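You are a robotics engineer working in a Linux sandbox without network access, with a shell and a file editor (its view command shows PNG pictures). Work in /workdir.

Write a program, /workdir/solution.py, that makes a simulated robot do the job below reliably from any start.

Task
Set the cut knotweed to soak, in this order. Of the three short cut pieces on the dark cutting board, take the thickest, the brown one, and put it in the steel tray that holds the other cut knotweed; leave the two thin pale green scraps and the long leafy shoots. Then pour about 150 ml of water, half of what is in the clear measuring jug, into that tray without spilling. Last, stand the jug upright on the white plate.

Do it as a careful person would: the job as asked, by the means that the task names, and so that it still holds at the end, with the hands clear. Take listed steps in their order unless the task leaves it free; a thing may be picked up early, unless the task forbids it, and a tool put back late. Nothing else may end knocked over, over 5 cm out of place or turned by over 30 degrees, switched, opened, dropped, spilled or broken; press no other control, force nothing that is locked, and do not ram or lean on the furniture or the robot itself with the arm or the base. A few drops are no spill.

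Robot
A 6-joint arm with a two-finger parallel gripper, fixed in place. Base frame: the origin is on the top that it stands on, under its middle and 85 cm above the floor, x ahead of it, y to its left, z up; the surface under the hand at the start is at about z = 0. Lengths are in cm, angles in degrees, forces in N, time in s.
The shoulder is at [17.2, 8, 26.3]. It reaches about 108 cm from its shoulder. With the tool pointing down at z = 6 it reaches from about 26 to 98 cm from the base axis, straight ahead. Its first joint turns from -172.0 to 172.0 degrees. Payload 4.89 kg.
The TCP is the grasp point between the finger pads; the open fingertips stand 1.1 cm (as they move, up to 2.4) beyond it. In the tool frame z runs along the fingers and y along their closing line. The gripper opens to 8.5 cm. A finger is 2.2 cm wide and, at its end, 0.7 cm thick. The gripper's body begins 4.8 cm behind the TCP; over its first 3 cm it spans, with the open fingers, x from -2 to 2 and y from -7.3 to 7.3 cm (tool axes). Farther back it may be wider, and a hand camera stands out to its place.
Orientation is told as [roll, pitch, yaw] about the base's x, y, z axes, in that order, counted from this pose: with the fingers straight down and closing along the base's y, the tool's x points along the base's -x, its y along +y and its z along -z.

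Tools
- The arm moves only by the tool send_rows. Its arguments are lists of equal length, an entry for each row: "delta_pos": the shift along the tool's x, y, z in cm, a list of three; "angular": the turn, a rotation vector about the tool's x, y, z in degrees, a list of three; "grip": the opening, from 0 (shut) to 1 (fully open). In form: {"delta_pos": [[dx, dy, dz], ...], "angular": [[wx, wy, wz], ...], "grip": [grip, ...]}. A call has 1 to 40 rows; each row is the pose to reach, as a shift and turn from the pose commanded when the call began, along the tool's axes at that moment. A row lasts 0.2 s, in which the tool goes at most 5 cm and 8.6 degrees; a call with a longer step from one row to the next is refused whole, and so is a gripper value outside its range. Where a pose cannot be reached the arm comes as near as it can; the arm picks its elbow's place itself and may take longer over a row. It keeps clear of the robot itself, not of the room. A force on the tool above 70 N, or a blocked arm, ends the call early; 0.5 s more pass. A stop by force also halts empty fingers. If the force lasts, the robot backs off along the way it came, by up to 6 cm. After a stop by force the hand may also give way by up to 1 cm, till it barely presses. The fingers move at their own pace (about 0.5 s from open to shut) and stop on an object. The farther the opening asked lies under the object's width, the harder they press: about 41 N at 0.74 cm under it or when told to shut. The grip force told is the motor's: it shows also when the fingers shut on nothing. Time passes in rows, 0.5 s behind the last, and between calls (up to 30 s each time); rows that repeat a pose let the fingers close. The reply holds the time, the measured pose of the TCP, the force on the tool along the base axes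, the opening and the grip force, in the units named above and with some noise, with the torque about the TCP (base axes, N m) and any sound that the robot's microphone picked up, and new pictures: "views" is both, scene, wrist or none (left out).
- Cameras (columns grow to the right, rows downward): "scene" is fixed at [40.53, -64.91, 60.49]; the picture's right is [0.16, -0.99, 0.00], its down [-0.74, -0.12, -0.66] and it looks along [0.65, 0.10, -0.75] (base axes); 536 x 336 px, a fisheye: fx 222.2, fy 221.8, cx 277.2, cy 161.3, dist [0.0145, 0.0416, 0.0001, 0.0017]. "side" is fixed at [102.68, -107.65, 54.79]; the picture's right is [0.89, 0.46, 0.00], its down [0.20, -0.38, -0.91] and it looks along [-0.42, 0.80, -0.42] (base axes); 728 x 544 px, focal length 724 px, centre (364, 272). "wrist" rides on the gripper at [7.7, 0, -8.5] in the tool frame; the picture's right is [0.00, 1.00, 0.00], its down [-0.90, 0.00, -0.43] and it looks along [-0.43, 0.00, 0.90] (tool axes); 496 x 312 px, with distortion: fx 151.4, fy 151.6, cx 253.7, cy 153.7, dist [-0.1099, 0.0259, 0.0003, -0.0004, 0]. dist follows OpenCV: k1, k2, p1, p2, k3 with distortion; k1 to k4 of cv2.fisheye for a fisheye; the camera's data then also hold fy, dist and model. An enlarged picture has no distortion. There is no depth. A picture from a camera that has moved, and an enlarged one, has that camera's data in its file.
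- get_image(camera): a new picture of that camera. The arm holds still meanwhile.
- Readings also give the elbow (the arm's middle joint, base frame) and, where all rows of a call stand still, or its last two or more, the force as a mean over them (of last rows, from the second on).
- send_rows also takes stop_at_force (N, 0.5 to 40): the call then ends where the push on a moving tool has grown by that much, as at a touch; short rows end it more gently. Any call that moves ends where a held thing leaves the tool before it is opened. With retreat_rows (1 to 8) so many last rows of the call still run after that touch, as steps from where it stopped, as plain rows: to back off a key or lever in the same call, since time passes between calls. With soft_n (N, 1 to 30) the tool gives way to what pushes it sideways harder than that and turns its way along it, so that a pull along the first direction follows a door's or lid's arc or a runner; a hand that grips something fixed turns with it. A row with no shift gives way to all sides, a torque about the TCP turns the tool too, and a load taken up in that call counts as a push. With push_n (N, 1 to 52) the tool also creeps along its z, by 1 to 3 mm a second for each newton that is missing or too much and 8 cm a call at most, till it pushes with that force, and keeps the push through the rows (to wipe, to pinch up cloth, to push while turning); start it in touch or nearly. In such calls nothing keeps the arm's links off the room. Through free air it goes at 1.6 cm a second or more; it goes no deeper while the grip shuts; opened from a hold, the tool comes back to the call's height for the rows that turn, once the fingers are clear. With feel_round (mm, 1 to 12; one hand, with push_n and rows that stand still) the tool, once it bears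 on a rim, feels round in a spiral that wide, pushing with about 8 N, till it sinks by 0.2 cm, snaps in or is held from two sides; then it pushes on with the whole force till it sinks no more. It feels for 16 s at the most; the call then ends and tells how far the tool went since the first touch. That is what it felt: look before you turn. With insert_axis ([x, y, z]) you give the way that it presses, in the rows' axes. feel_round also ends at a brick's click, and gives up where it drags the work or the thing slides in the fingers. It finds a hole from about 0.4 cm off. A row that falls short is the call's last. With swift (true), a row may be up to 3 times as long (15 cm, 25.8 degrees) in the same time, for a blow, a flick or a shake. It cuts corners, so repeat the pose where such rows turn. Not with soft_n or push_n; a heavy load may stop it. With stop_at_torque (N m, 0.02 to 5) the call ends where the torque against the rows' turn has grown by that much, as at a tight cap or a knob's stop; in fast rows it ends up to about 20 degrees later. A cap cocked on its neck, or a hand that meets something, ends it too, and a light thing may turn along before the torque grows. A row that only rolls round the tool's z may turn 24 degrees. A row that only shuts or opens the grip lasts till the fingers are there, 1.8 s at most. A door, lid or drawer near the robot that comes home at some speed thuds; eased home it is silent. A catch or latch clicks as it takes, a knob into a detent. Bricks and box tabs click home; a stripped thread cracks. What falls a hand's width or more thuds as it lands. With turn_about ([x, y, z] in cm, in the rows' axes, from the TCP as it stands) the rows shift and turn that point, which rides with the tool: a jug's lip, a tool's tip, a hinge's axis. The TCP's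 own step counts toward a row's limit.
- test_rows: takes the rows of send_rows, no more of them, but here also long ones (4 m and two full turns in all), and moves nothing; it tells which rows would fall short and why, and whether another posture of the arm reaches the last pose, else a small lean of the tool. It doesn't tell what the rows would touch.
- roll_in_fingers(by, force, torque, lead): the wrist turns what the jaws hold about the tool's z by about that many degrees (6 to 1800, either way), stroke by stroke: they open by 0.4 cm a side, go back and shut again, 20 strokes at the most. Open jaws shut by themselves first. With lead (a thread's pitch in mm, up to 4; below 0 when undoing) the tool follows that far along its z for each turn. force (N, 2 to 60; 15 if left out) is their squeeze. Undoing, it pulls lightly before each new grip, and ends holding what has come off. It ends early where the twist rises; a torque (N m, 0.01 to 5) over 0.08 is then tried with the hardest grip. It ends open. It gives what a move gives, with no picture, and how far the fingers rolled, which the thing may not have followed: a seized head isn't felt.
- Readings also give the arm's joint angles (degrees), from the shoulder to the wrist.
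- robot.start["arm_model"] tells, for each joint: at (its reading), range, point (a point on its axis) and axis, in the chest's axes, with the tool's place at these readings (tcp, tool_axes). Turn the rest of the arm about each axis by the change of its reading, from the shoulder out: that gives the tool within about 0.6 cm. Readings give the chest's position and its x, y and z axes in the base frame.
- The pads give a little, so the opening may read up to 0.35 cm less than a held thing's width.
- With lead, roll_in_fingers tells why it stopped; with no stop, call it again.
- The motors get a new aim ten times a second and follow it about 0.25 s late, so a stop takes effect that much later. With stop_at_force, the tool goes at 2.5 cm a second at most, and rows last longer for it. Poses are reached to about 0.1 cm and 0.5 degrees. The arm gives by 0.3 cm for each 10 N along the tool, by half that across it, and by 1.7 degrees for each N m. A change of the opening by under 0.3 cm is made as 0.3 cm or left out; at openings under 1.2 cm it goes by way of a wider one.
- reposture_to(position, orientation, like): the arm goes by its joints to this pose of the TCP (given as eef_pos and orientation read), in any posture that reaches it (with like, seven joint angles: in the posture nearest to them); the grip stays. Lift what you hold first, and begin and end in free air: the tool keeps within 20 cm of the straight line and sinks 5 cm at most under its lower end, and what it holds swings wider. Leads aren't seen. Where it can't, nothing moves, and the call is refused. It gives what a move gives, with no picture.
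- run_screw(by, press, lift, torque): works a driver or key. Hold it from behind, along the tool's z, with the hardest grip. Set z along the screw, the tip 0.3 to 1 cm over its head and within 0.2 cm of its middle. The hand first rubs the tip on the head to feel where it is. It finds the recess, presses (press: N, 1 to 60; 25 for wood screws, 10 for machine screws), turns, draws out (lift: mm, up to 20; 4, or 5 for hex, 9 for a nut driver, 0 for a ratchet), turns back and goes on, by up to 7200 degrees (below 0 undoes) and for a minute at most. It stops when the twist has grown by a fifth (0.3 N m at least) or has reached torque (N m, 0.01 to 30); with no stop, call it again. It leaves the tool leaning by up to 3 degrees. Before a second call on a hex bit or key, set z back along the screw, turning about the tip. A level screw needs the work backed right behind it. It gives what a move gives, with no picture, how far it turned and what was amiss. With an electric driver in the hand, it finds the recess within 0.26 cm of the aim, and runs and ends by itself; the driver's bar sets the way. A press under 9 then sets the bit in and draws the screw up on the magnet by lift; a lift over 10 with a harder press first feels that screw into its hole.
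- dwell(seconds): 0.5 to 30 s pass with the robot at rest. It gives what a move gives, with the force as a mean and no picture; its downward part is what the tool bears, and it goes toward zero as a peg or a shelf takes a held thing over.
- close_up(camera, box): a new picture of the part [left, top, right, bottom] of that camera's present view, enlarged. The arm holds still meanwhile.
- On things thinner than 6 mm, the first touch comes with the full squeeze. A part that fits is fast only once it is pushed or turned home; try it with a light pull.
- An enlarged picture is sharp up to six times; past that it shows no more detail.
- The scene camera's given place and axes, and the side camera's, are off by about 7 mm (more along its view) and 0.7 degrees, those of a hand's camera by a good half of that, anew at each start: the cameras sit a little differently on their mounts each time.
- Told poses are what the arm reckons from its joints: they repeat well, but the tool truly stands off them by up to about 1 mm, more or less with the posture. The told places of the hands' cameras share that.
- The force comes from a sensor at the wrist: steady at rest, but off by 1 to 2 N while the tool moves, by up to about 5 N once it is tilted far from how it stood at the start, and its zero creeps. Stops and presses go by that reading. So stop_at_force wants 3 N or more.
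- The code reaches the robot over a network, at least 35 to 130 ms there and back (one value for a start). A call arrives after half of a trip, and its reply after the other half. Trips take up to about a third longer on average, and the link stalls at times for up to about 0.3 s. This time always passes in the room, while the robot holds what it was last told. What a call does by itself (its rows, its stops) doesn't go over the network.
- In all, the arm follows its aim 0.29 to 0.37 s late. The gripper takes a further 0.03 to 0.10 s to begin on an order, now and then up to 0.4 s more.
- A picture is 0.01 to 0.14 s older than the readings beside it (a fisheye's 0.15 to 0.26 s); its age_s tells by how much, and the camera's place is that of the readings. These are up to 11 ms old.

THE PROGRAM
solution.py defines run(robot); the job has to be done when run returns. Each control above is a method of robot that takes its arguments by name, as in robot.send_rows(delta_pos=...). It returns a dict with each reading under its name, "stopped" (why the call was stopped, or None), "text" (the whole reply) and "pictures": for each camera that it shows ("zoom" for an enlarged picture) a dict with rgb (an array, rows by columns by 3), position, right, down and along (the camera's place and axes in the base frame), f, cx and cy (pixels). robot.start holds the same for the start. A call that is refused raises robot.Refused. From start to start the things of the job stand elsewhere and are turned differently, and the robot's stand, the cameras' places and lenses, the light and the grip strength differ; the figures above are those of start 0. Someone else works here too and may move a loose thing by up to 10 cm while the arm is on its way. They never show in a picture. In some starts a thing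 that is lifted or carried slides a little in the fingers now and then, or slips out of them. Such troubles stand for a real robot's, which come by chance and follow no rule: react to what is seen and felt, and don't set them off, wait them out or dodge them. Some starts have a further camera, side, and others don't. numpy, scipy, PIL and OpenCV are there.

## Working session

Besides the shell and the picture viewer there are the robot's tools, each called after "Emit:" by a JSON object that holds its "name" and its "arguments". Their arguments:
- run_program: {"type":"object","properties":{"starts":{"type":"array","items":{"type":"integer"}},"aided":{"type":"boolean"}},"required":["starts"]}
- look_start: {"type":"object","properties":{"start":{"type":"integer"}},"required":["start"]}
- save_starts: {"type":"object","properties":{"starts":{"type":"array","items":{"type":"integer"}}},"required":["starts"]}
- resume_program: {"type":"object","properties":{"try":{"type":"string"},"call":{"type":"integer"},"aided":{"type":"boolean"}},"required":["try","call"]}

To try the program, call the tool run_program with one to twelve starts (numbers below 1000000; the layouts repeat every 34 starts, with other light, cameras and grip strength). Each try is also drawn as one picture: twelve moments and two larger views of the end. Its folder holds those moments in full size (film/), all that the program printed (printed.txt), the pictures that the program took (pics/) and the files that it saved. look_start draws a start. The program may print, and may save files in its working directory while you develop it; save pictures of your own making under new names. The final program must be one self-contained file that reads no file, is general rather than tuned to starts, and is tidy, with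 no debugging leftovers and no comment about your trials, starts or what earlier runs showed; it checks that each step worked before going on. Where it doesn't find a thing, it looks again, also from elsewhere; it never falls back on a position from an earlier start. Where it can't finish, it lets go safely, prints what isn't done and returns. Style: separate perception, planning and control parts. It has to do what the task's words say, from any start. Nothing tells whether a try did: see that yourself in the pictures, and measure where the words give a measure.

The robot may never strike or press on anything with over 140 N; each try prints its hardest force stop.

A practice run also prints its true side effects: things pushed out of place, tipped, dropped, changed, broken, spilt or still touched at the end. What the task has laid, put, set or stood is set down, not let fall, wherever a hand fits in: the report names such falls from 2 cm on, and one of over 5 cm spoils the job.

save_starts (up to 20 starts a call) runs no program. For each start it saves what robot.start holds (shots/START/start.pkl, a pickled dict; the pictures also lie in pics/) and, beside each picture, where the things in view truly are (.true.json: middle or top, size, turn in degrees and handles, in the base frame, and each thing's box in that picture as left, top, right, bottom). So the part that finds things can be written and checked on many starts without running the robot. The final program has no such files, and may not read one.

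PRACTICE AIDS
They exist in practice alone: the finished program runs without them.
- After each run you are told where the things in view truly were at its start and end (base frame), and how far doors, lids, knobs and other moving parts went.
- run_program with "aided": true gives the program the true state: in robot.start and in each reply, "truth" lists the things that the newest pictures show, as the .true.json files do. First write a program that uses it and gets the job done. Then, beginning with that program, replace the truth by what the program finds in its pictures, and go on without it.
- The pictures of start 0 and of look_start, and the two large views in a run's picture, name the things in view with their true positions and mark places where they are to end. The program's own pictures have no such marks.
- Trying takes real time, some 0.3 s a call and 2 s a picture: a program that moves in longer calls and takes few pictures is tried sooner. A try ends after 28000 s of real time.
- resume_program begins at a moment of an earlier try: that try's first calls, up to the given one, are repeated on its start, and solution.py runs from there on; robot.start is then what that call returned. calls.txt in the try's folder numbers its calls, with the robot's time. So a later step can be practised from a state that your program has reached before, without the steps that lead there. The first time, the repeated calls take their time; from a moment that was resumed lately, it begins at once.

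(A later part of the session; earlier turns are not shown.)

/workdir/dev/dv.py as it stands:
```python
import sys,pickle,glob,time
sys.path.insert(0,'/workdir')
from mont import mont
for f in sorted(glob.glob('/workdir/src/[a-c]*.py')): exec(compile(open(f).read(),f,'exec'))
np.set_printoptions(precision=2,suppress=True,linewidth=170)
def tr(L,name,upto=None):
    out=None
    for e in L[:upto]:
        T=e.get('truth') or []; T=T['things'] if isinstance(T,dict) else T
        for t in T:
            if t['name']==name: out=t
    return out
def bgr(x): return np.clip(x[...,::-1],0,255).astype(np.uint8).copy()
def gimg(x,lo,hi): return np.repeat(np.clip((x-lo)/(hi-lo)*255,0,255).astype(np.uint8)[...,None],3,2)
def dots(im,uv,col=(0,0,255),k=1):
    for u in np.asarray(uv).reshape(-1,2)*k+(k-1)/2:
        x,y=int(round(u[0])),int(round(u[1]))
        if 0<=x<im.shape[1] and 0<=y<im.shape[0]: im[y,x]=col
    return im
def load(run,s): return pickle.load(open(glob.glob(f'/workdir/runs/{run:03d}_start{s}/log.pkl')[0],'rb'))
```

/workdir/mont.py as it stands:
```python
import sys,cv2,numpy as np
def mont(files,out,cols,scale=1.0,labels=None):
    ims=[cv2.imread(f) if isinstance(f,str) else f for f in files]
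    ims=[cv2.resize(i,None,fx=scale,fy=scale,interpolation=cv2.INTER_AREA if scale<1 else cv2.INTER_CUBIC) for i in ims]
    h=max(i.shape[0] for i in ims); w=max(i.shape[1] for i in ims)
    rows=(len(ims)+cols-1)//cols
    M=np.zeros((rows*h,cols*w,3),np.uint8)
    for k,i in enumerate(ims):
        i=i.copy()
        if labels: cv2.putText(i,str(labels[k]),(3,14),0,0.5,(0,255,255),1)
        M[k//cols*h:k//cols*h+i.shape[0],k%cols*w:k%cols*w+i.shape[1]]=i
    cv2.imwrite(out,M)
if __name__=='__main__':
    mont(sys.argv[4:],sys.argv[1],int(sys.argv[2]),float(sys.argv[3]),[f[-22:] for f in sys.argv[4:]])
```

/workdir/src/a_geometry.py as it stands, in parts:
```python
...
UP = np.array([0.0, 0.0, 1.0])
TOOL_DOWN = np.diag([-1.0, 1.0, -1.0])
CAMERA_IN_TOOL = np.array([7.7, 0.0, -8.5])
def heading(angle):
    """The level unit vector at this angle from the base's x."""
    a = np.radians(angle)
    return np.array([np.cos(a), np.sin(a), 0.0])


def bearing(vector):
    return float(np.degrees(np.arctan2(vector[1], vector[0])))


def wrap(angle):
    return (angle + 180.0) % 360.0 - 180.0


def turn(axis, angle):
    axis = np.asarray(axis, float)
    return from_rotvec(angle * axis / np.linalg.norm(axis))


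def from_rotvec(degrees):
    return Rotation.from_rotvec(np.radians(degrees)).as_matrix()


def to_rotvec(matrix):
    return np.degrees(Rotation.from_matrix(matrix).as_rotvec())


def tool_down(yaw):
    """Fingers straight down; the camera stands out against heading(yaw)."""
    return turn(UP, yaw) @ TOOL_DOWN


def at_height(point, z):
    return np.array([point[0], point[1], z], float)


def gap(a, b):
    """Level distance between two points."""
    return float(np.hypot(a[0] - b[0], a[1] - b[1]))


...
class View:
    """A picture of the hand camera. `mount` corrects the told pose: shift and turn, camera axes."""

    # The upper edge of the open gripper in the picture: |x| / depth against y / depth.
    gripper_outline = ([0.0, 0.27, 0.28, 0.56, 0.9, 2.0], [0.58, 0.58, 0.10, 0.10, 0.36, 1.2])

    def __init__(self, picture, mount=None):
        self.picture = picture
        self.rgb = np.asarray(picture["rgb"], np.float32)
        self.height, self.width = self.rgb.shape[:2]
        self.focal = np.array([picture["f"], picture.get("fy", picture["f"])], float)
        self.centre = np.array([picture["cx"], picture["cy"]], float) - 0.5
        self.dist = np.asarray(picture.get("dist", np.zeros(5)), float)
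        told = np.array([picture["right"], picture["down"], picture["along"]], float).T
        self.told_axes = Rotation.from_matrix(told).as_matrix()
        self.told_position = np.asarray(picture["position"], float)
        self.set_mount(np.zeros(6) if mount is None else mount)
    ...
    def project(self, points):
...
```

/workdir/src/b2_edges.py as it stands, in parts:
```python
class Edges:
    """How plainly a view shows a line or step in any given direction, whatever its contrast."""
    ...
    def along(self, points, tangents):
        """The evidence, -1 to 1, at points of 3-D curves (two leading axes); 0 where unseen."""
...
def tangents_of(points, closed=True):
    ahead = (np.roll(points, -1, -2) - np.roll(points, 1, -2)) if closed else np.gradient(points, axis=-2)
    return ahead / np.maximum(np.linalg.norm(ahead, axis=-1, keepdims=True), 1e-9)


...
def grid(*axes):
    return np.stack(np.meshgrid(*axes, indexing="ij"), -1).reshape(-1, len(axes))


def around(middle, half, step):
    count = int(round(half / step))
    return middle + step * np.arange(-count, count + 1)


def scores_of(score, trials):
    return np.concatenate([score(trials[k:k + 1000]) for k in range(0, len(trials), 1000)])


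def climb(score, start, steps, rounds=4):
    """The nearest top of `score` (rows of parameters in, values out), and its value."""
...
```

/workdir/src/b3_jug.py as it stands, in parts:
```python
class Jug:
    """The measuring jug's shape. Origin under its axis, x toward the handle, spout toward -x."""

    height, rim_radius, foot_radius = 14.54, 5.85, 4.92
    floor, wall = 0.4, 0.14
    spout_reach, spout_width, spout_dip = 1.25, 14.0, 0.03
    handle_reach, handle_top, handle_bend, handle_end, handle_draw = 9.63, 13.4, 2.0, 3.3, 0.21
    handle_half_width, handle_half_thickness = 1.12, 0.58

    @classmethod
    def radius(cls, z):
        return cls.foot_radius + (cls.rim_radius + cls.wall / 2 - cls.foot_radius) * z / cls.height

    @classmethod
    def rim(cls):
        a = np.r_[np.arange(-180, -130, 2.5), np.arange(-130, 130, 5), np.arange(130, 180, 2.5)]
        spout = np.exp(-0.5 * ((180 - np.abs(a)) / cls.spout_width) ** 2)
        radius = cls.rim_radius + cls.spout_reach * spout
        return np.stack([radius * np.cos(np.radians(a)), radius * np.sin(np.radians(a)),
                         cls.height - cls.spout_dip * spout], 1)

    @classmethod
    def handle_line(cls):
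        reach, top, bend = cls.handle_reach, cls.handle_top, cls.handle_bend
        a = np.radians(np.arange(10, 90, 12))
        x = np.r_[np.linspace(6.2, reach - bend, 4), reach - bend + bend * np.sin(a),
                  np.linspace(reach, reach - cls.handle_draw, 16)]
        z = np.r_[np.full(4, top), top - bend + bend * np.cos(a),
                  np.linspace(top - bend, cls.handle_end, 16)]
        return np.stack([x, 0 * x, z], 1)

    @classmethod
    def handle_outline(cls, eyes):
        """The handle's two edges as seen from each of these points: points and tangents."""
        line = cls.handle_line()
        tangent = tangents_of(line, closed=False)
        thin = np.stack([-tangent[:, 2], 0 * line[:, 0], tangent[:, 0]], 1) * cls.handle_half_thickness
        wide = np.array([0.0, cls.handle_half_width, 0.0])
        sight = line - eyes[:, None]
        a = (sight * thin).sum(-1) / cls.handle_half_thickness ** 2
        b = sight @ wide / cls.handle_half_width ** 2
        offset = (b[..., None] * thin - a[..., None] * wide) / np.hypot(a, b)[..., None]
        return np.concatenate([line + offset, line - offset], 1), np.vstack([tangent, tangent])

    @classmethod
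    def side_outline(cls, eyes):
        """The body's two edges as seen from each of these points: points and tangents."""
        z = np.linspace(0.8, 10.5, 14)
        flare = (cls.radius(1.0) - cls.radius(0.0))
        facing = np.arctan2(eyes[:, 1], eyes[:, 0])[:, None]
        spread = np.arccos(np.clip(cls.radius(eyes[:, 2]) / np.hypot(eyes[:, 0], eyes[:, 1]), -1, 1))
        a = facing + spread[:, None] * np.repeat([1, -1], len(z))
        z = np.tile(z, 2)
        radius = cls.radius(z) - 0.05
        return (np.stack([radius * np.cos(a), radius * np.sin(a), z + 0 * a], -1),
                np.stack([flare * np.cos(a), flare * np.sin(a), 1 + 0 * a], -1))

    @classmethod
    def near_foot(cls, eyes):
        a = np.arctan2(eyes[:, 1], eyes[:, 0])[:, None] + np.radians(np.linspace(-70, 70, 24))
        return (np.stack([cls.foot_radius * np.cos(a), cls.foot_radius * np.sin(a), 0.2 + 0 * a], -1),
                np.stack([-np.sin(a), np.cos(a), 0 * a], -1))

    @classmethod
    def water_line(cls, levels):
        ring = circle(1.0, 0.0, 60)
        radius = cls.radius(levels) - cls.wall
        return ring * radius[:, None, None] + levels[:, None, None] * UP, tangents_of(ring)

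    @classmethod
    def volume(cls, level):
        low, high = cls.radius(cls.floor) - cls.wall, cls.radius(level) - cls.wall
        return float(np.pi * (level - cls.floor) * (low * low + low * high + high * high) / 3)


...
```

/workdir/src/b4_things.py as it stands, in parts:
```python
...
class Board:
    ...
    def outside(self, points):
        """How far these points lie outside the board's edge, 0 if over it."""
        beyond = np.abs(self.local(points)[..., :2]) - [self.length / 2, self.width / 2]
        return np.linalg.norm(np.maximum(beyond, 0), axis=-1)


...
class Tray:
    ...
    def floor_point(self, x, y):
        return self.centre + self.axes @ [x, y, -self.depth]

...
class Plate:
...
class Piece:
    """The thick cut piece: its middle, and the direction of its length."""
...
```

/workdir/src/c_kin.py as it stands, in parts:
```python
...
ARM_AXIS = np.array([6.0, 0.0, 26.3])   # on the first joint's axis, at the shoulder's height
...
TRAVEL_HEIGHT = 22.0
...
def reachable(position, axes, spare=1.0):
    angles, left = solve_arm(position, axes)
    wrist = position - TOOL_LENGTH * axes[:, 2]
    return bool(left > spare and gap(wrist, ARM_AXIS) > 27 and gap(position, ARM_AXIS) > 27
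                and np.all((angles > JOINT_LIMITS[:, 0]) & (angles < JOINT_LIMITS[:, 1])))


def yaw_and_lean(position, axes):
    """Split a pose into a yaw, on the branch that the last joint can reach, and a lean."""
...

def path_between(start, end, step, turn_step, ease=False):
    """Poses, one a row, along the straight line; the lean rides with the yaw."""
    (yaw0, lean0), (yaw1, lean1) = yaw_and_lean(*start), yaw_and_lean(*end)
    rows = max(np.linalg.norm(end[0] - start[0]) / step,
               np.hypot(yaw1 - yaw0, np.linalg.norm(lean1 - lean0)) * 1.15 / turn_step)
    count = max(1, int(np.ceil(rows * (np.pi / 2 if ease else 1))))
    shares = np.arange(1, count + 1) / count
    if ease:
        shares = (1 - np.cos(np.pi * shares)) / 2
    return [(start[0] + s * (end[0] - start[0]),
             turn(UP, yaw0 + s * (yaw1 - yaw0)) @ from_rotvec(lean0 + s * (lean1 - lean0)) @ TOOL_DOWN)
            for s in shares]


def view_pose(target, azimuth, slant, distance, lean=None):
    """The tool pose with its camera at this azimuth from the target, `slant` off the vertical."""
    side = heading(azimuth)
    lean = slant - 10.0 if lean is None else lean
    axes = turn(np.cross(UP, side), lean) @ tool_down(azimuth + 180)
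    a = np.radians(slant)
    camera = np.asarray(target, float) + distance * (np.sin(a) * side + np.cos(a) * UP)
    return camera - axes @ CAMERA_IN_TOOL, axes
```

View /workdir/v/a.png

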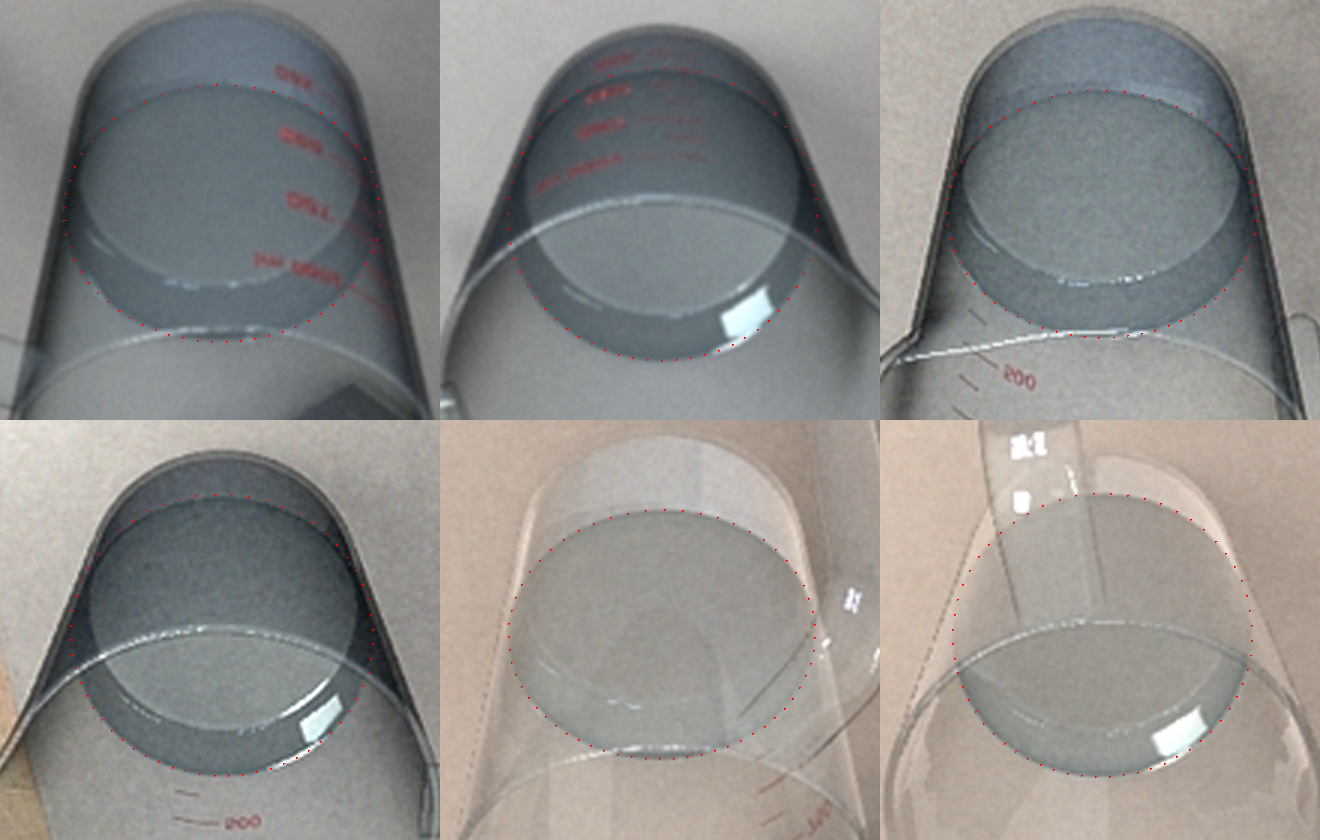

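```bash
cd /workdir; python3 - <<'E'
s=open('src/b3_jug.py').read()
a=s.index('    @classmethod\n    def water_line')
s=s[:a]+'''    @classmethod
    def water_line(cls, eyes, levels, spread):
        """The water's edge, `spread` to either side of its farthest point from each eye."""
        a = np.arctan2(-eyes[:, 1], -eyes[:, 0])[:, None] + np.radians(np.linspace(-spread, spread, 40))
        radius = (cls.radius(levels) - cls.wall)[:, None]
        return (np.stack([radius * np.cos(a), radius * np.sin(a), levels[:, None] + 0 * a], -1),
                np.stack([-np.sin(a), np.cos(a), 0 * a], -1))

    @classmethod
    def volume(cls, level):
        low, high = cls.radius(cls.floor) - cls.wall, cls.radius(level) - cls.wall
        return float(np.pi * (level - cls.floor) * (low * low + low * high + high * high) / 3)

    def __init__(self, pose):
        """`pose`: x, y, yaw, water level, the foot's height, and the leans about x and y."""
        self.pose = np.asarray(pose, float)
        self.foot, self.yaw = at_height(pose, pose[4]), float(pose[2])
        self.axes = self.rotations(self.pose[None])[0]
        self.water = self.volume(pose[3])

    @staticmethod
    def rotations(poses):
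        return Rotation.from_euler("xyz", poses[:, [5, 6, 2]], degrees=True).as_matrix()


def jug_evidence(edges, trials, parts):
    """Mean evidence for the named parts, for rows of jug poses."""
    feet, axes = trials[:, None, [0, 1, 4]], Jug.rotations(trials)
    to_base = axes.transpose(0, 2, 1)
    total = {part: 0.0 for part in parts}
    for edge in edges:
        offsets = edge.view.position - feet
        eyes = (offsets @ axes)[:, 0]
        for part in parts:
            if part in ("water", "far_water"):
                points, tangents = Jug.water_line(offsets[:, 0], trials[:, 3], 176 if part == "water" else 85)
                points = points + (trials[:, 3, None] * (axes[:, :, 2] - UP))[:, None]
            else:
                if part == "rim":
                    points, tangents = Jug.rim(), tangents_of(Jug.rim())
                else:
                    points, tangents = {"handle": Jug.handle_outline, "sides": Jug.side_outline,
                                        "foot": Jug.near_foot}[part](eyes)
                points, tangents = points @ to_base, tangents @ to_base
            total[part] = total[part] + edge.along(points + feet, tangents).mean(1) / len(edges)
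    return total


def jug_score(edges, **weights):
    def score(trials):
        evidence = jug_evidence(edges, trials, weights)
        return sum(weights[part] * evidence[part] for part in weights) / sum(weights.values())
    return score


def whole_jug_score(edges):
    return jug_score(edges, far_water=0.4, sides=0.5, foot=0.3, rim=1.0, handle=1.0)


def fit_jug(edges, guess, search, foot):
    """The jug standing at height `foot` within `search` of `guess`, or None."""
    trials = grid(around(guess[0], search, 0.3), around(guess[1], search, 0.3), [0.0],
                  np.arange(1.0, 6.6, 0.5), [foot], [0.0], [0.0])
    values = scores_of(jug_score(edges, water=1.0), trials)
    round_parts = jug_score(edges, water=1.0, sides=0.5, rim=0.5)
    tops = [climb(round_parts, trials[k], [0.2, 0.2, 0, 0.2, 0, 0, 0], 2) for k in np.argsort(-values)[:6]]
    x, y, _, level = max(tops, key=lambda top: top[1])[0][:4]
    trials = grid([x], [y], np.arange(-180, 180, 2.0), [level], [foot], [0.0], [0.0])
    values = jug_score(edges, rim=1.5, handle=1.0)(trials)
    peaks = np.flatnonzero(values == ndimage.maximum_filter1d(values, 9, mode="wrap"))
    tops = [climb(whole_jug_score(edges), trials[k], [0.12, 0.12, 1.5, 0.12, 0, 0, 0], 3)
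            for k in peaks[np.argsort(-values[peaks])][:3]]
    pose, value = max(tops, key=lambda top: top[1])
    rival = max((other for place, other in tops if abs(wrap(place[2] - pose[2])) > 8), default=0.0)
    global DBG; DBG=value,rival
    return Jug(pose) if value > 0.3 and value > rival + 0.025 else None


def fit_held_jug(edges, expected, pinch):
    """The jug in the hand, which may have slid and swung about the point `pinch`; and its evidence."""
    arm = expected.axes.T @ (expected.foot - pinch)

    def poses(changes):
        trials = np.tile(expected.pose, (len(changes), 1))
        trials[:, [5, 6, 2]] += changes[:, 3:6]
        trials[:, [0, 1, 4]] = pinch + changes[:, :3] @ expected.axes.T + Jug.rotations(trials) @ arm
        return trials

    body = jug_score(edges, sides=1.0, foot=0.6, rim=1.0, handle=1.0)

    def score(changes):
        return body(poses(changes)) - 0.1 * changes[:, 0] ** 2 - 0.002 * changes[:, 5] ** 2

    trials = grid([0.0], around(0, 0.4, 0.2), np.arange(-2.4, 0.5, 0.2), around(0, 12, 1.0),
                  around(0, 3, 1.0), [0.0])
    values = scores_of(score, trials)
    tops = [climb(score, trials[k], [0.08, 0.1, 0.1, 0.6, 0.6, 0.8], 3) for k in np.argsort(-values)[:3]]
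    change, value = max(tops, key=lambda top: top[1])
    trials = np.repeat(poses(change[None]), 280, 0)
    trials[:, 3] = np.linspace(0.9, 6.5, len(trials))
    global DBG; DBG=change
    return Jug(trials[np.argmax(jug_score(edges, water=1.0, far_water=1.0)(trials))]), value


'''
open('src/b3_jug.py','w').write(s)

s=open('src/a_geometry.py').read()
s=s.replace('''    # The upper edge of the open gripper in the picture: |x| / depth against y / depth.
    gripper_outline = ([0.0, 0.27, 0.28, 0.56, 0.9, 2.0], [0.58, 0.58, 0.10, 0.10, 0.36, 1.2])

    def __init__(self, picture, mount=None):
        self.picture = picture
''','''    def __init__(self, picture, mount=None, opening=8.5):
        # The upper edge of the gripper in the picture: |x| / depth against y / depth.
        inner, tips = 0.27 * opening / 8.5, 0.012 * opening - 0.005
        self.gripper_outline = ([0.0, inner, inner + 0.01, inner + 0.29, inner + 0.63, 2.0],
                                [0.58, 0.58, tips, tips, 0.36, 1.2])
''')
open('src/a_geometry.py','w').write(s)
E
cat > /tmp/a.py <<'E'
exec(open('/workdir/dev/dv.py').read())
def kept(th,lip=(7.1,14.5)):
    P=grid(around(0,6,.1),around(0,6,.1),np.arange(Jug.floor+.05,Jug.height,.1))
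    P=P[np.hypot(P[:,0],P[:,1])<Jug.radius(P[:,2])-Jug.wall]
    out=[]
    for t in th:
        up=np.array([np.sin(np.radians(t)),0,np.cos(np.radians(t))])
        out.append((P@up<np.array([-lip[0],0,lip[1]])@up).sum()*1e-3)
    return np.array(out)
th=np.arange(56,75,1.)
print(th);print(kept(th).round());print(kept(th,(5.8,14.5)).round())
MM=pickle.load(open('/workdir/dev/mounts10.pkl','rb'))
for s in range(34,46):
    L=load(10,s); E={e['name']:e for e in L}; V=lambda n:View(E[n]['pic'],MM[s])
    t=tr(L,'measuring jug'); ax=at_height(t['centre'],0)-1.35*heading(t['yaw'])
    j=fit_jug([Edges(V('jug%d'%i)) for i in range(3)],ax+[1,1,0],3.0,0)
    print(s,j.pose[:4]-[*ax[:2],t['yaw'],0],round(j.water),np.array(DBG))
E
python3 /tmp/a.py
```

```text
[56. 57. 58. 59. 60. 61. 62. 63. 64. 65. 66. 67. 68. 69. 70. 71. 72. 73. 74.]
[323. 300. 279. 257. 237. 217. 198. 180. 162. 145. 129. 114.  99.  86.  73.  61.  50.  39.  30.]
[468. 445. 423. 400. 378. 357. 335. 314. 294. 274. 255. 236. 217. 199. 182. 165. 149. 133. 118.]
34 [0.1  0.23 0.75 4.36] 304 [0.5  0.34]
35 [-0.04 -0.06 -0.38  4.43] 310 [0.46 0.34]
36 [-0.    0.16  0.    4.46] 312 [0.47 0.36]
37 [-0.14  0.1   1.    4.44] 311 [0.58 0.45]
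38 [-0.14  0.03 -0.62  4.36] 304 [0.48 0.33]
39 [ 0.13 -0.26  0.62  4.4 ] 307 [0.52 0.32]
40 [-0.27  0.04 -1.25  4.51] 316 [0.57 0.38]
41 [0.13 0.1  0.62 4.37] 305 [0.48 0.35]
42 [ 0.13 -0.06  0.38  4.37] 305 [0.52 0.37]
43 [-0.08 -0.03 -0.5   4.37] 305 [0.46 0.39]
44 [0.   0.2  1.38 4.34] 303 [0.43 0.31]
45 [ 0.09  0.07 -1.    4.41] 308 [0.43 0.31]
```

```bash
cd /workdir; python3 - <<'E'
s=open('src/c_kin.py').read()
a=s.index('def path_between'); b=s.index('def view_pose')
s=s[:a]+'''def path_between(start, end, step, turn_step, ease=False, pivot=np.zeros(3)):
    """Poses, one a row; `pivot` (tool axes) goes straight, and the lean rides with the yaw."""
    (yaw0, lean0), (yaw1, lean1) = yaw_and_lean(*start), yaw_and_lean(*end)
    first, last = start[0] + start[1] @ pivot, end[0] + end[1] @ pivot
    rows = max(np.linalg.norm(last - first) / step,
               np.hypot(yaw1 - yaw0, np.linalg.norm(lean1 - lean0)) * 1.15 / turn_step)
    count = max(1, int(np.ceil(rows * (np.pi / 2 if ease else 1))))
    shares = np.arange(1, count + 1) / count
    path = []
    for s in (1 - np.cos(np.pi * shares)) / 2 if ease else shares:
        axes = turn(UP, yaw0 + s * (yaw1 - yaw0)) @ from_rotvec(lean0 + s * (lean1 - lean0)) @ TOOL_DOWN
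        path.append((first + s * (last - first) - axes @ pivot, axes))
    return path


def raised(pose, height):
    return pose[0] + height * UP, pose[1]


'''+'''def view_pose(target, azimuth, slant, distance):
    """A pose in reach with the camera about at this azimuth from the target, `slant` off the vertical."""
    for more_slant, swing, more_lean in sorted(grid([0, 8, 16, 24], around(0, 60, 20), [0, 10, 20]).tolist(),
                                               key=lambda c: c[0] + 0.8 * abs(c[1]) + c[2]):
        side, a = heading(azimuth + swing), np.radians(min(slant + more_slant, 50))
        axes = turn(np.cross(UP, side), np.degrees(a) - 10 + more_lean) @ tool_down(azimuth + swing + 180)
        camera = np.asarray(target, float) + distance * (np.sin(a) * side + np.cos(a) * UP)
        position = camera - axes @ CAMERA_IN_TOOL
        if reachable(position, axes):
            return position, axes
    return None
'''
open('src/c_kin.py','w').write(s)
E
cat > src/c_plan.py <<'E'


def front_of(board):
    """The azimuth of the board's long edge that is nearer to the robot."""
    return min((board.yaw + 90, board.yaw - 90), key=lambda a: gap(board.centre + heading(a), ARM_AXIS))


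FINGERTIP = 2.35     # how far the nearly shut fingertips stand beyond the TCP
PIECE_GRIP = 0.5     # the piece's middle is held so far behind the fingertips


def piece_grasp(piece, near_yaw):
    """Fingers down across the piece, the hand turned as little as can be."""
    position = piece.centre + (FINGERTIP - PIECE_GRIP) * UP
    yaws = sorted((piece.yaw, piece.yaw + 180), key=lambda yaw: abs(wrap(yaw - near_yaw)))
    return next(((position, tool_down(yaw)) for yaw in yaws if reachable(position, tool_down(yaw))), None)


def piece_place(tray, contents, near_yaw):
    """The tool pose that lays the piece on a free, low part of the tray's floor, along its slope."""
    spots = grid(around(0, 5.0, 0.5), around(0, 3.5, 0.5))
    beyond = np.abs(spots[:, None] - contents[None, :, :2]) - [2.4, Piece.length / 2]
    room = np.linalg.norm(np.maximum(beyond, 0), axis=-1).min(1, initial=2.0)
    x, y = spots[np.argmax(room - spots @ tray.axes[2, :2] - 0.02 * np.abs(spots[:, 0]))]
    position = tray.floor_point(x, y) + tray.axes[:, 2] * (Piece.thickness / 2 + FINGERTIP - PIECE_GRIP)
    quarter = min((90, -90), key=lambda q: abs(wrap(tray.pose[2] + q - near_yaw)))
    return position, tray.axes @ tool_down(quarter)


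def handle_grasp(foot, yaw):
    """One finger behind the handle and one inside the wall: the jug can't swing as it is tipped."""
    out = heading(yaw)
    return foot + 7.75 * out + 11.3 * UP, turn(np.cross(UP, out), 3.0) @ tool_down(yaw + 90)


def rim_grasp(foot, azimuth, lean, side):
    """A pinch on the wall at this azimuth, the hand leaning along the wall."""
    out, z = heading(azimuth), Jug.height - 1.7
    axes = turn(np.cross(UP, out), 3.5) @ turn(out, lean) @ tool_down(azimuth + side)
    return foot + (Jug.radius(z) - Jug.wall / 2) * out + z * UP, axes


def can_take(grasp, lift):
    return reachable(*grasp, spare=1.5) and reachable(*raised(grasp, lift))


def free_standing_places(jug, board, plate):
    """Places on the counter before the board that the jug gets to in a straight line, nearest first."""
    front = heading(front_of(board))

    def ahead(point):
        return (point - board.centre) @ front - Board.width / 2

    farthest = max(ahead(jug.foot), ahead(plate) - 5.0, 12.0)
    places = []
    for shift in grid(around(0, 40, 2.0), around(0, 40, 2.0), [0.0]):
        way = jug.foot + np.linspace(0, 1, 15)[:, None] * shift
        to_plate = np.linalg.norm((way - plate)[:, :2], axis=1) - Plate.radius
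        room = np.minimum(to_plate, board.outside(way)) - Jug.foot_radius
        if (8.5 <= ahead(way[-1]) <= farthest and room[-1] > 2.0 and room.min() >= min(room[0], 1.5)
                and gap(way[-1], ARM_AXIS) <= gap(jug.foot, ARM_AXIS)):
            places.append(way[-1])
    return sorted(places, key=lambda place: gap(place, jug.foot))


def plan_shift(jug, board, plate):
    """How to bring the jug's handle into reach: tool poses at a rim pinch, moved, and then turned."""
    pinches = []
    for offset, lean, side in grid(np.r_[-130:-49:10, 50:131:10], around(0, 40, 5), [90, -90]):
        grasp = rim_grasp(jug.foot, jug.yaw + offset, lean, side)
        if can_take(grasp, 7.0):
            pinches.append((0.5 * abs(lean) + 0.1 * abs(abs(offset) - 85), grasp))
    pinches.sort(key=lambda pinch: pinch[0])
    goals = [(gap(place, jug.foot) + 0.08 * abs(angle), place, angle)
             for place in free_standing_places(jug, board, plate)[:120] for angle in around(0, 180, 15)
             if gap(place + 7.75 * heading(jug.yaw + angle), ARM_AXIS) < 86.0]
    goals.sort(key=lambda goal: goal[0])
    for _, place, angle in goals[:150]:
        if not all(can_take(handle_grasp(place, jug.yaw + angle + error), 10.0) for error in (-8, 8)):
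            continue
        for _, (position, axes) in pinches[:12]:
            steps = [(place + turn(UP, a) @ (position - jug.foot), turn(UP, a) @ axes)
                     for a in np.linspace(0, angle, 7)]
            swing = yaw_and_lean(*steps[-1])[0] - yaw_and_lean(position, axes)[0]
            if abs(swing - angle) < 1 and all(can_take(step, 7.0) for step in steps):
                return (position, axes), steps[0], steps[-1]
    return None


class Hold:
    """How the jug sits in the hand: turns places of the jug into tool poses."""

    def __init__(self, pose, jug):
        self.foot = pose[1].T @ (jug.foot - pose[0])
        self.axes = pose[1].T @ jug.axes

    def tool_pose(self, place, jug_axes, point=np.zeros(3)):
        """The tool pose that has the jug turned to `jug_axes` and this point of it at `place`."""
        axes = jug_axes @ self.axes.T
        return place - axes @ (self.foot + self.axes @ point), axes

    def upright(self, foot, yaw):
        return self.tool_pose(foot, turn(UP, yaw))

    def jug_at(self, pose):
        foot = pose[0] + pose[1] @ self.foot
        lean_x, lean_y, yaw = Rotation.from_matrix(pose[1] @ self.axes).as_euler("xyz", degrees=True)
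        return Jug([foot[0], foot[1], yaw, Jug.floor, foot[2], lean_x, lean_y])


LIP = np.array([-Jug.rim_radius - Jug.spout_reach, 0.0, Jug.height])
WEIR = np.array([-6.45, 0.0, Jug.height])    # the flow dies when the water has sunk to this point
CARRY_HEIGHT = 8.0                           # of the jug's foot, over the shoots and the tray


def tilt_to_keep(volume):
    """The tilt at which the jug holds just this much."""
    cells = grid(around(0, 6, 0.2), around(0, 6, 0.2), np.arange(Jug.floor + 0.05, Jug.height, 0.1))
    cells = cells[np.hypot(cells[:, 0], cells[:, 1]) < Jug.radius(cells[:, 2]) - Jug.wall]
    tilts = np.arange(85.0, 20.0, -1.0)
    kept = [0.004 * np.sum((cells - WEIR) @ [np.sin(a), 0, np.cos(a)] < 0) for a in np.radians(tilts)]
    return float(np.interp(volume, kept, tilts))


def pour_yaw(tray, board):
    """The handle's direction for pouring along the tray, with the hand camera on the near side."""
    return min((tray.pose[2], tray.pose[2] + 180), key=lambda yaw: abs(wrap(yaw - 90 - front_of(board))))


def pour_pose(hold, tray, yaw, tilt):
    """The tool pose with the lip over the tray's middle and the foot just clear of the tray."""
    a = np.radians(tilt)
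    foot_below_lip = Jug.height * np.cos(a) + (LIP[0] + Jug.foot_radius) * np.sin(a)
    height = max(np.interp(tilt, [0, 45], [CARRY_HEIGHT, 6.5]) + foot_below_lip, 8.5)
    return hold.tool_pose(at_height(tray.centre + heading(yaw), height),
                          turn(UP, yaw) @ turn([0, 1, 0], -tilt), LIP)


def standing_yaw(hold, foot, present):
    """The handle's direction, nearest to the present one, with which the jug can be stood at `foot`."""
    for change in sorted(around(0, 180, 10), key=abs):
        if can_take(hold.upright(foot, present + change), CARRY_HEIGHT):
            return present + change
    return None
E
cat > src/d_control.py <<'E'


# ======================================================================================
# Control
# ======================================================================================

FULL_OPENING = 8.5


class Trouble(Exception):
    """A step didn't work."""


class Arm:
    """Moves the tool by poses in the base frame, and takes pictures with the hand camera."""

    def __init__(self, robot):
        self.robot = robot
        self.grip = min(robot.start["opening"] / FULL_OPENING, 1.0)
        self.mount = np.zeros(6)
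        self.take_reading(robot.start)
        self.first_pose, self.first_view = self.pose, View(robot.start["pictures"]["wrist"])

    def take_reading(self, reading):
        self.reading = reading
        self.opening = reading["opening"]
        axes = Rotation.from_euler("xyz", reading["orientation"], degrees=True).as_matrix() @ TOOL_DOWN
        self.pose = (np.array(reading["eef_pos"], float), axes)

    @property
    def yaw(self):
        return bearing(-self.pose[1][:, 0])

    def follow(self, path, grips=None, **options):
        """Goes through these poses, one a row. Returns why it was stopped, or None."""
        grips = [self.grip] * len(path) if grips is None else list(grips)
        position, axes = self.pose
        while path:
            turns = [to_rotvec(axes.T @ row[1]) for row in path[:40]]
            count = next((k for k, angles in enumerate(turns) if np.linalg.norm(angles) > 165), len(turns))
            self.take_reading(self.robot.send_rows(
                delta_pos=[(axes.T @ (row[0] - position)).tolist() for row in path[:count]],
                angular=[angles.tolist() for angles in turns[:count]],
                grip=[float(grip) for grip in grips[:count]], **options))
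            self.grip = grips[count - 1]
            if self.reading["stopped"]:
                return self.reading["stopped"]
            if "out of reach" in self.reading["text"]:
                return "a pose is out of reach"
            position, axes = path[count - 1]
            path, grips = path[count:], grips[count:]
        return None

    def move(self, pose, step=4.0, turn_step=8.0, opening=None, **shape):
        path = path_between(self.pose, pose, step, turn_step, **shape) + [pose]
        stopped = self.follow(path, None if opening is None else [opening / FULL_OPENING] * len(path))
        if stopped:
            raise Trouble(f"the arm was stopped: {stopped}")

    def travel(self, pose, opening=FULL_OPENING):
        """Goes to a pose with an empty hand, above everything on the counter."""
        height = min(TRAVEL_HEIGHT, max(self.pose[0][2], pose[0][2]))
        if gap(self.pose[0], pose[0]) > 12:
            height = TRAVEL_HEIGHT
        if self.pose[0][2] < height - 2.5:
            self.move(raised(self.pose, height - self.pose[0][2]))
        if pose[0][2] < height - 2.5:
            self.move(raised(pose, height - pose[0][2]), opening=opening)
        self.move(pose, opening=opening)

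    def feel_to(self, pose, step, force=3.0):
        """Goes slowly toward a pose. Returns whether it touched something on the way."""
        return bool(self.follow(path_between(self.pose, pose, step, 2.0), stop_at_force=force))

    def set_opening(self, *openings):
        """Takes the fingers through these openings, one a row, and lets them settle."""
        grips = [np.clip(opening / FULL_OPENING, 0, 1) for opening in openings + openings[-1:] * 2]
        self.follow([self.pose] * len(grips), grips)

    def load(self):
        """The downward force on the tool at rest."""
        self.take_reading(self.robot.dwell(seconds=0.6))
        return -self.reading["mean force"][2]

    def look(self):
        picture = self.robot.get_image(camera="wrist")["pictures"]["wrist"]
        return View(picture, self.mount, self.opening)

    def look_closely(self, target, radius):
        """An enlarged picture that shows at least `radius` around the target."""
        view, (position, axes) = self.first_view, self.first_pose
        target = position + axes @ self.pose[1].T @ (target - self.pose[0])
        size = np.array([view.width, view.height])
        share = np.clip(2 * view.focal[1] * radius / np.linalg.norm(target - view.position) / view.height,
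                        0.17, 0.99)
        half = share * size / 2
        middle = np.clip(view.project(target), half, size - half)
        box = [int(edge) for edge in (*(middle - half), *(middle + half))]
        picture = self.robot.close_up(camera="wrist", box=box)["pictures"]["zoom"]
        return View(picture, self.mount, self.opening)

    def look_from(self, target, azimuth, slant, distance, radius=None):
        """Goes to a viewpoint and takes a picture, enlarged if a radius is given."""
        pose = view_pose(target, azimuth, slant, distance)
        if pose is None:
            return None
        self.travel(pose)
        return self.look() if radius is None else self.look_closely(target, radius)
E
cat > /tmp/a.py <<'E'
exec(open('/workdir/dev/dv.py').read())
import json
for s in range(34):
    T={}
    for f in glob.glob(f'/workdir/shots/{s}/pics/*.true.json'):
        for t in json.load(open(f))['things']: T[t['name']]=t
    if not all(n in T for n in('measuring jug','side plate','steel tray')): print(s,'missing'); continue
    t=T['measuring jug']; ax=at_height(t['centre'],0)-1.35*heading(t['yaw'])
    jug=Jug([*ax[:2],t['yaw'],4.3,0,0,0]); board=Board([*(np.array(T['steel tray']['centre'][:2])-[14.6,11.2]),-50.6]); plate=at_height(T['side plate']['centre'],0)
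    uv=lambda p:np.array([p[0]-p[1],p[0]+p[1]])/2**.5
    o=f'{s} jug uv {uv(ax).round()} yaw {t["yaw"]} d {gap(ax,ARM_AXIS):.0f} plate {uv(plate).round()} board u {uv(board.centre)[0]:.0f}'
    if can_take(handle_grasp(ax,t['yaw']),10): print(o,'direct'); continue
    t0=time.time(); P=plan_shift(jug,board,plate)
    if P is None: print(o,'NONE'); continue
    g,m,e=P
    print(o,'shift',uv(m[0]-g[0]).round(),'turn',round(yaw_and_lean(*e)[0]-yaw_and_lean(*g)[0]),'pinch at',round(wrap(bearing(g[0]-ax)-t['yaw'])),'lean',round(np.linalg.norm(yaw_and_lean(*g)[1])),round(time.time()-t0,1))
print(tilt_to_keep(300),tilt_to_keep(150))
E
python3 /tmp/a.py
```

```text
0 jug uv [99.  4.] yaw -130.0 d 95 plate [59.  1.] board u 51 shift [-3.  0.] turn -60 pinch at -90 lean 4 0.1
1 jug uv [97. -1.] yaw -46.0 d 93 plate [53.  1.] board u 56 shift [-4.  1.] turn -120 pinch at -130 lean 4 0.2
2 jug uv [107.  10.] yaw -130.0 d 103 plate [85.  1.] board u 61 NONE
3 jug uv [96.  9.] yaw -121.0 d 92 plate [45.  0.] board u 56 shift [0. 0.] turn -60 pinch at -90 lean 4 0.2
4 jug uv [91. -0.] yaw -25.0 d 87 plate [67. -1.] board u 61 shift [0. 0.] turn 90 pinch at 80 lean 4 0.1
5 jug uv [93.  7.] yaw 119.0 d 88 plate [61.  2.] board u 56 direct
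6 jug uv [83. -3.] yaw 42.0 d 79 plate [53. -1.] board u 51 shift [0. 0.] turn 15 pinch at -90 lean 4 0.2
7 jug uv [101.   3.] yaw 145.0 d 96 plate [45.  1.] board u 51 direct
8 jug uv [95.  5.] yaw 128.0 d 91 plate [64. -1.] board u 51 direct
9 jug uv [106.  -5.] yaw -19.0 d 102 plate [64.  1.] board u 61 shift [-13.   1.] turn 90 pinch at 80 lean 25 0.2
10 jug uv [105.  -1.] yaw -105.0 d 101 plate [62.  2.] board u 56 shift [-10.   1.] turn -75 pinch at -70 lean 20 0.1
11 jug uv [91. 11.] yaw -43.0 d 87 plate [62. -3.] board u 56 shift [-10.  -1.] turn 0 pinch at -90 lean 3 0.2
12 jug uv [93.  7.] yaw 99.0 d 89 plate [63.  1.] board u 56 direct
13 jug uv [98. -5.] yaw -11.0 d 95 plate [75. -2.] board u 51 shift [-4.  1.] turn 90 pinch at 100 lean 4 0.2
14 jug uv [105.   3.] yaw 174.0 d 101 plate [56. -1.] board u 61 shift [-8.  0.] turn -15 pinch at -90 lean 25 0.1
15 jug uv [80.  2.] yaw -10.0 d 76 plate [48. -2.] board u 61 direct
16 jug uv [94. 11.] yaw -33.0 d 90 plate [43.  4.] board u 56 shift [-3. -3.] turn 105 pinch at 90 lean 4 0.2
17 jug uv [86.  8.] yaw -133.0 d 82 plate [47. -0.] board u 56 direct
18 jug uv [100.   1.] yaw 30.0 d 96 plate [78. -1.] board u 51 shift [-4.  1.] turn 75 pinch at 80 lean 4 0.1
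19 jug uv [84.  3.] yaw 7.0 d 79 plate [43.  5.] board u 51 direct
20 jug uv [102.  -7.] yaw -45.0 d 98 plate [64. -3.] board u 61 shift [-10.   1.] turn 105 pinch at 130 lean 11 0.2
21 jug uv [96. 24.] yaw -144.0 d 94 plate [46.  2.] board u 61 shift [ -6. -14.] turn 0 pinch at -90 lean 4 0.2
22 jug uv [103.   5.] yaw -119.0 d 98 plate [51. -1.] board u 46 shift [-7. -1.] turn -75 pinch at -60 lean 15 0.2
23 jug uv [106.  -2.] yaw 41.0 d 102 plate [77. -1.] board u 61 shift [-10.   1.] turn 60 pinch at 50 lean 25 0.1
24 jug uv [93.  1.] yaw 116.0 d 89 plate [49.  0.] board u 56 direct
25 jug uv [101.   0.] yaw -112.0 d 97 plate [63. -2.] board u 61 shift [-6.  0.] turn -75 pinch at -90 lean 6 0.1
26 jug uv [98.  6.] yaw -130.0 d 94 plate [67.  4.] board u 56 shift [-3.  3.] turn -45 pinch at -90 lean 4 0.1
27 jug uv [98.  0.] yaw -86.0 d 93 plate [50.  0.] board u 56 shift [-1.  1.] turn -105 pinch at -90 lean 4 0.2
28 jug uv [90.  0.] yaw -45.0 d 85 plate [52.  2.] board u 61 shift [0. 0.] turn -105 pinch at -90 lean 3 0.2
29 jug uv [101.   9.] yaw -145.0 d 97 plate [64.  5.] board u 61 shift [-6.  0.] turn -30 pinch at -90 lean 4 0.1
30 jug uv [78.  6.] yaw -72.0 d 74 plate [56.  4.] board u 56 direct
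31 jug uv [92.  7.] yaw 131.0 d 88 plate [50.  2.] board u 56 direct
32 jug uv [99. -2.] yaw 35.0 d 95 plate [66.  1.] board u 56 shift [-4.  1.] turn 45 pinch at 80 lean 4 0.2
33 jug uv [95.  8.] yaw -161.0 d 91 plate [59. -3.] board u 61 direct
60.28679103071415 68.20754251910279
```

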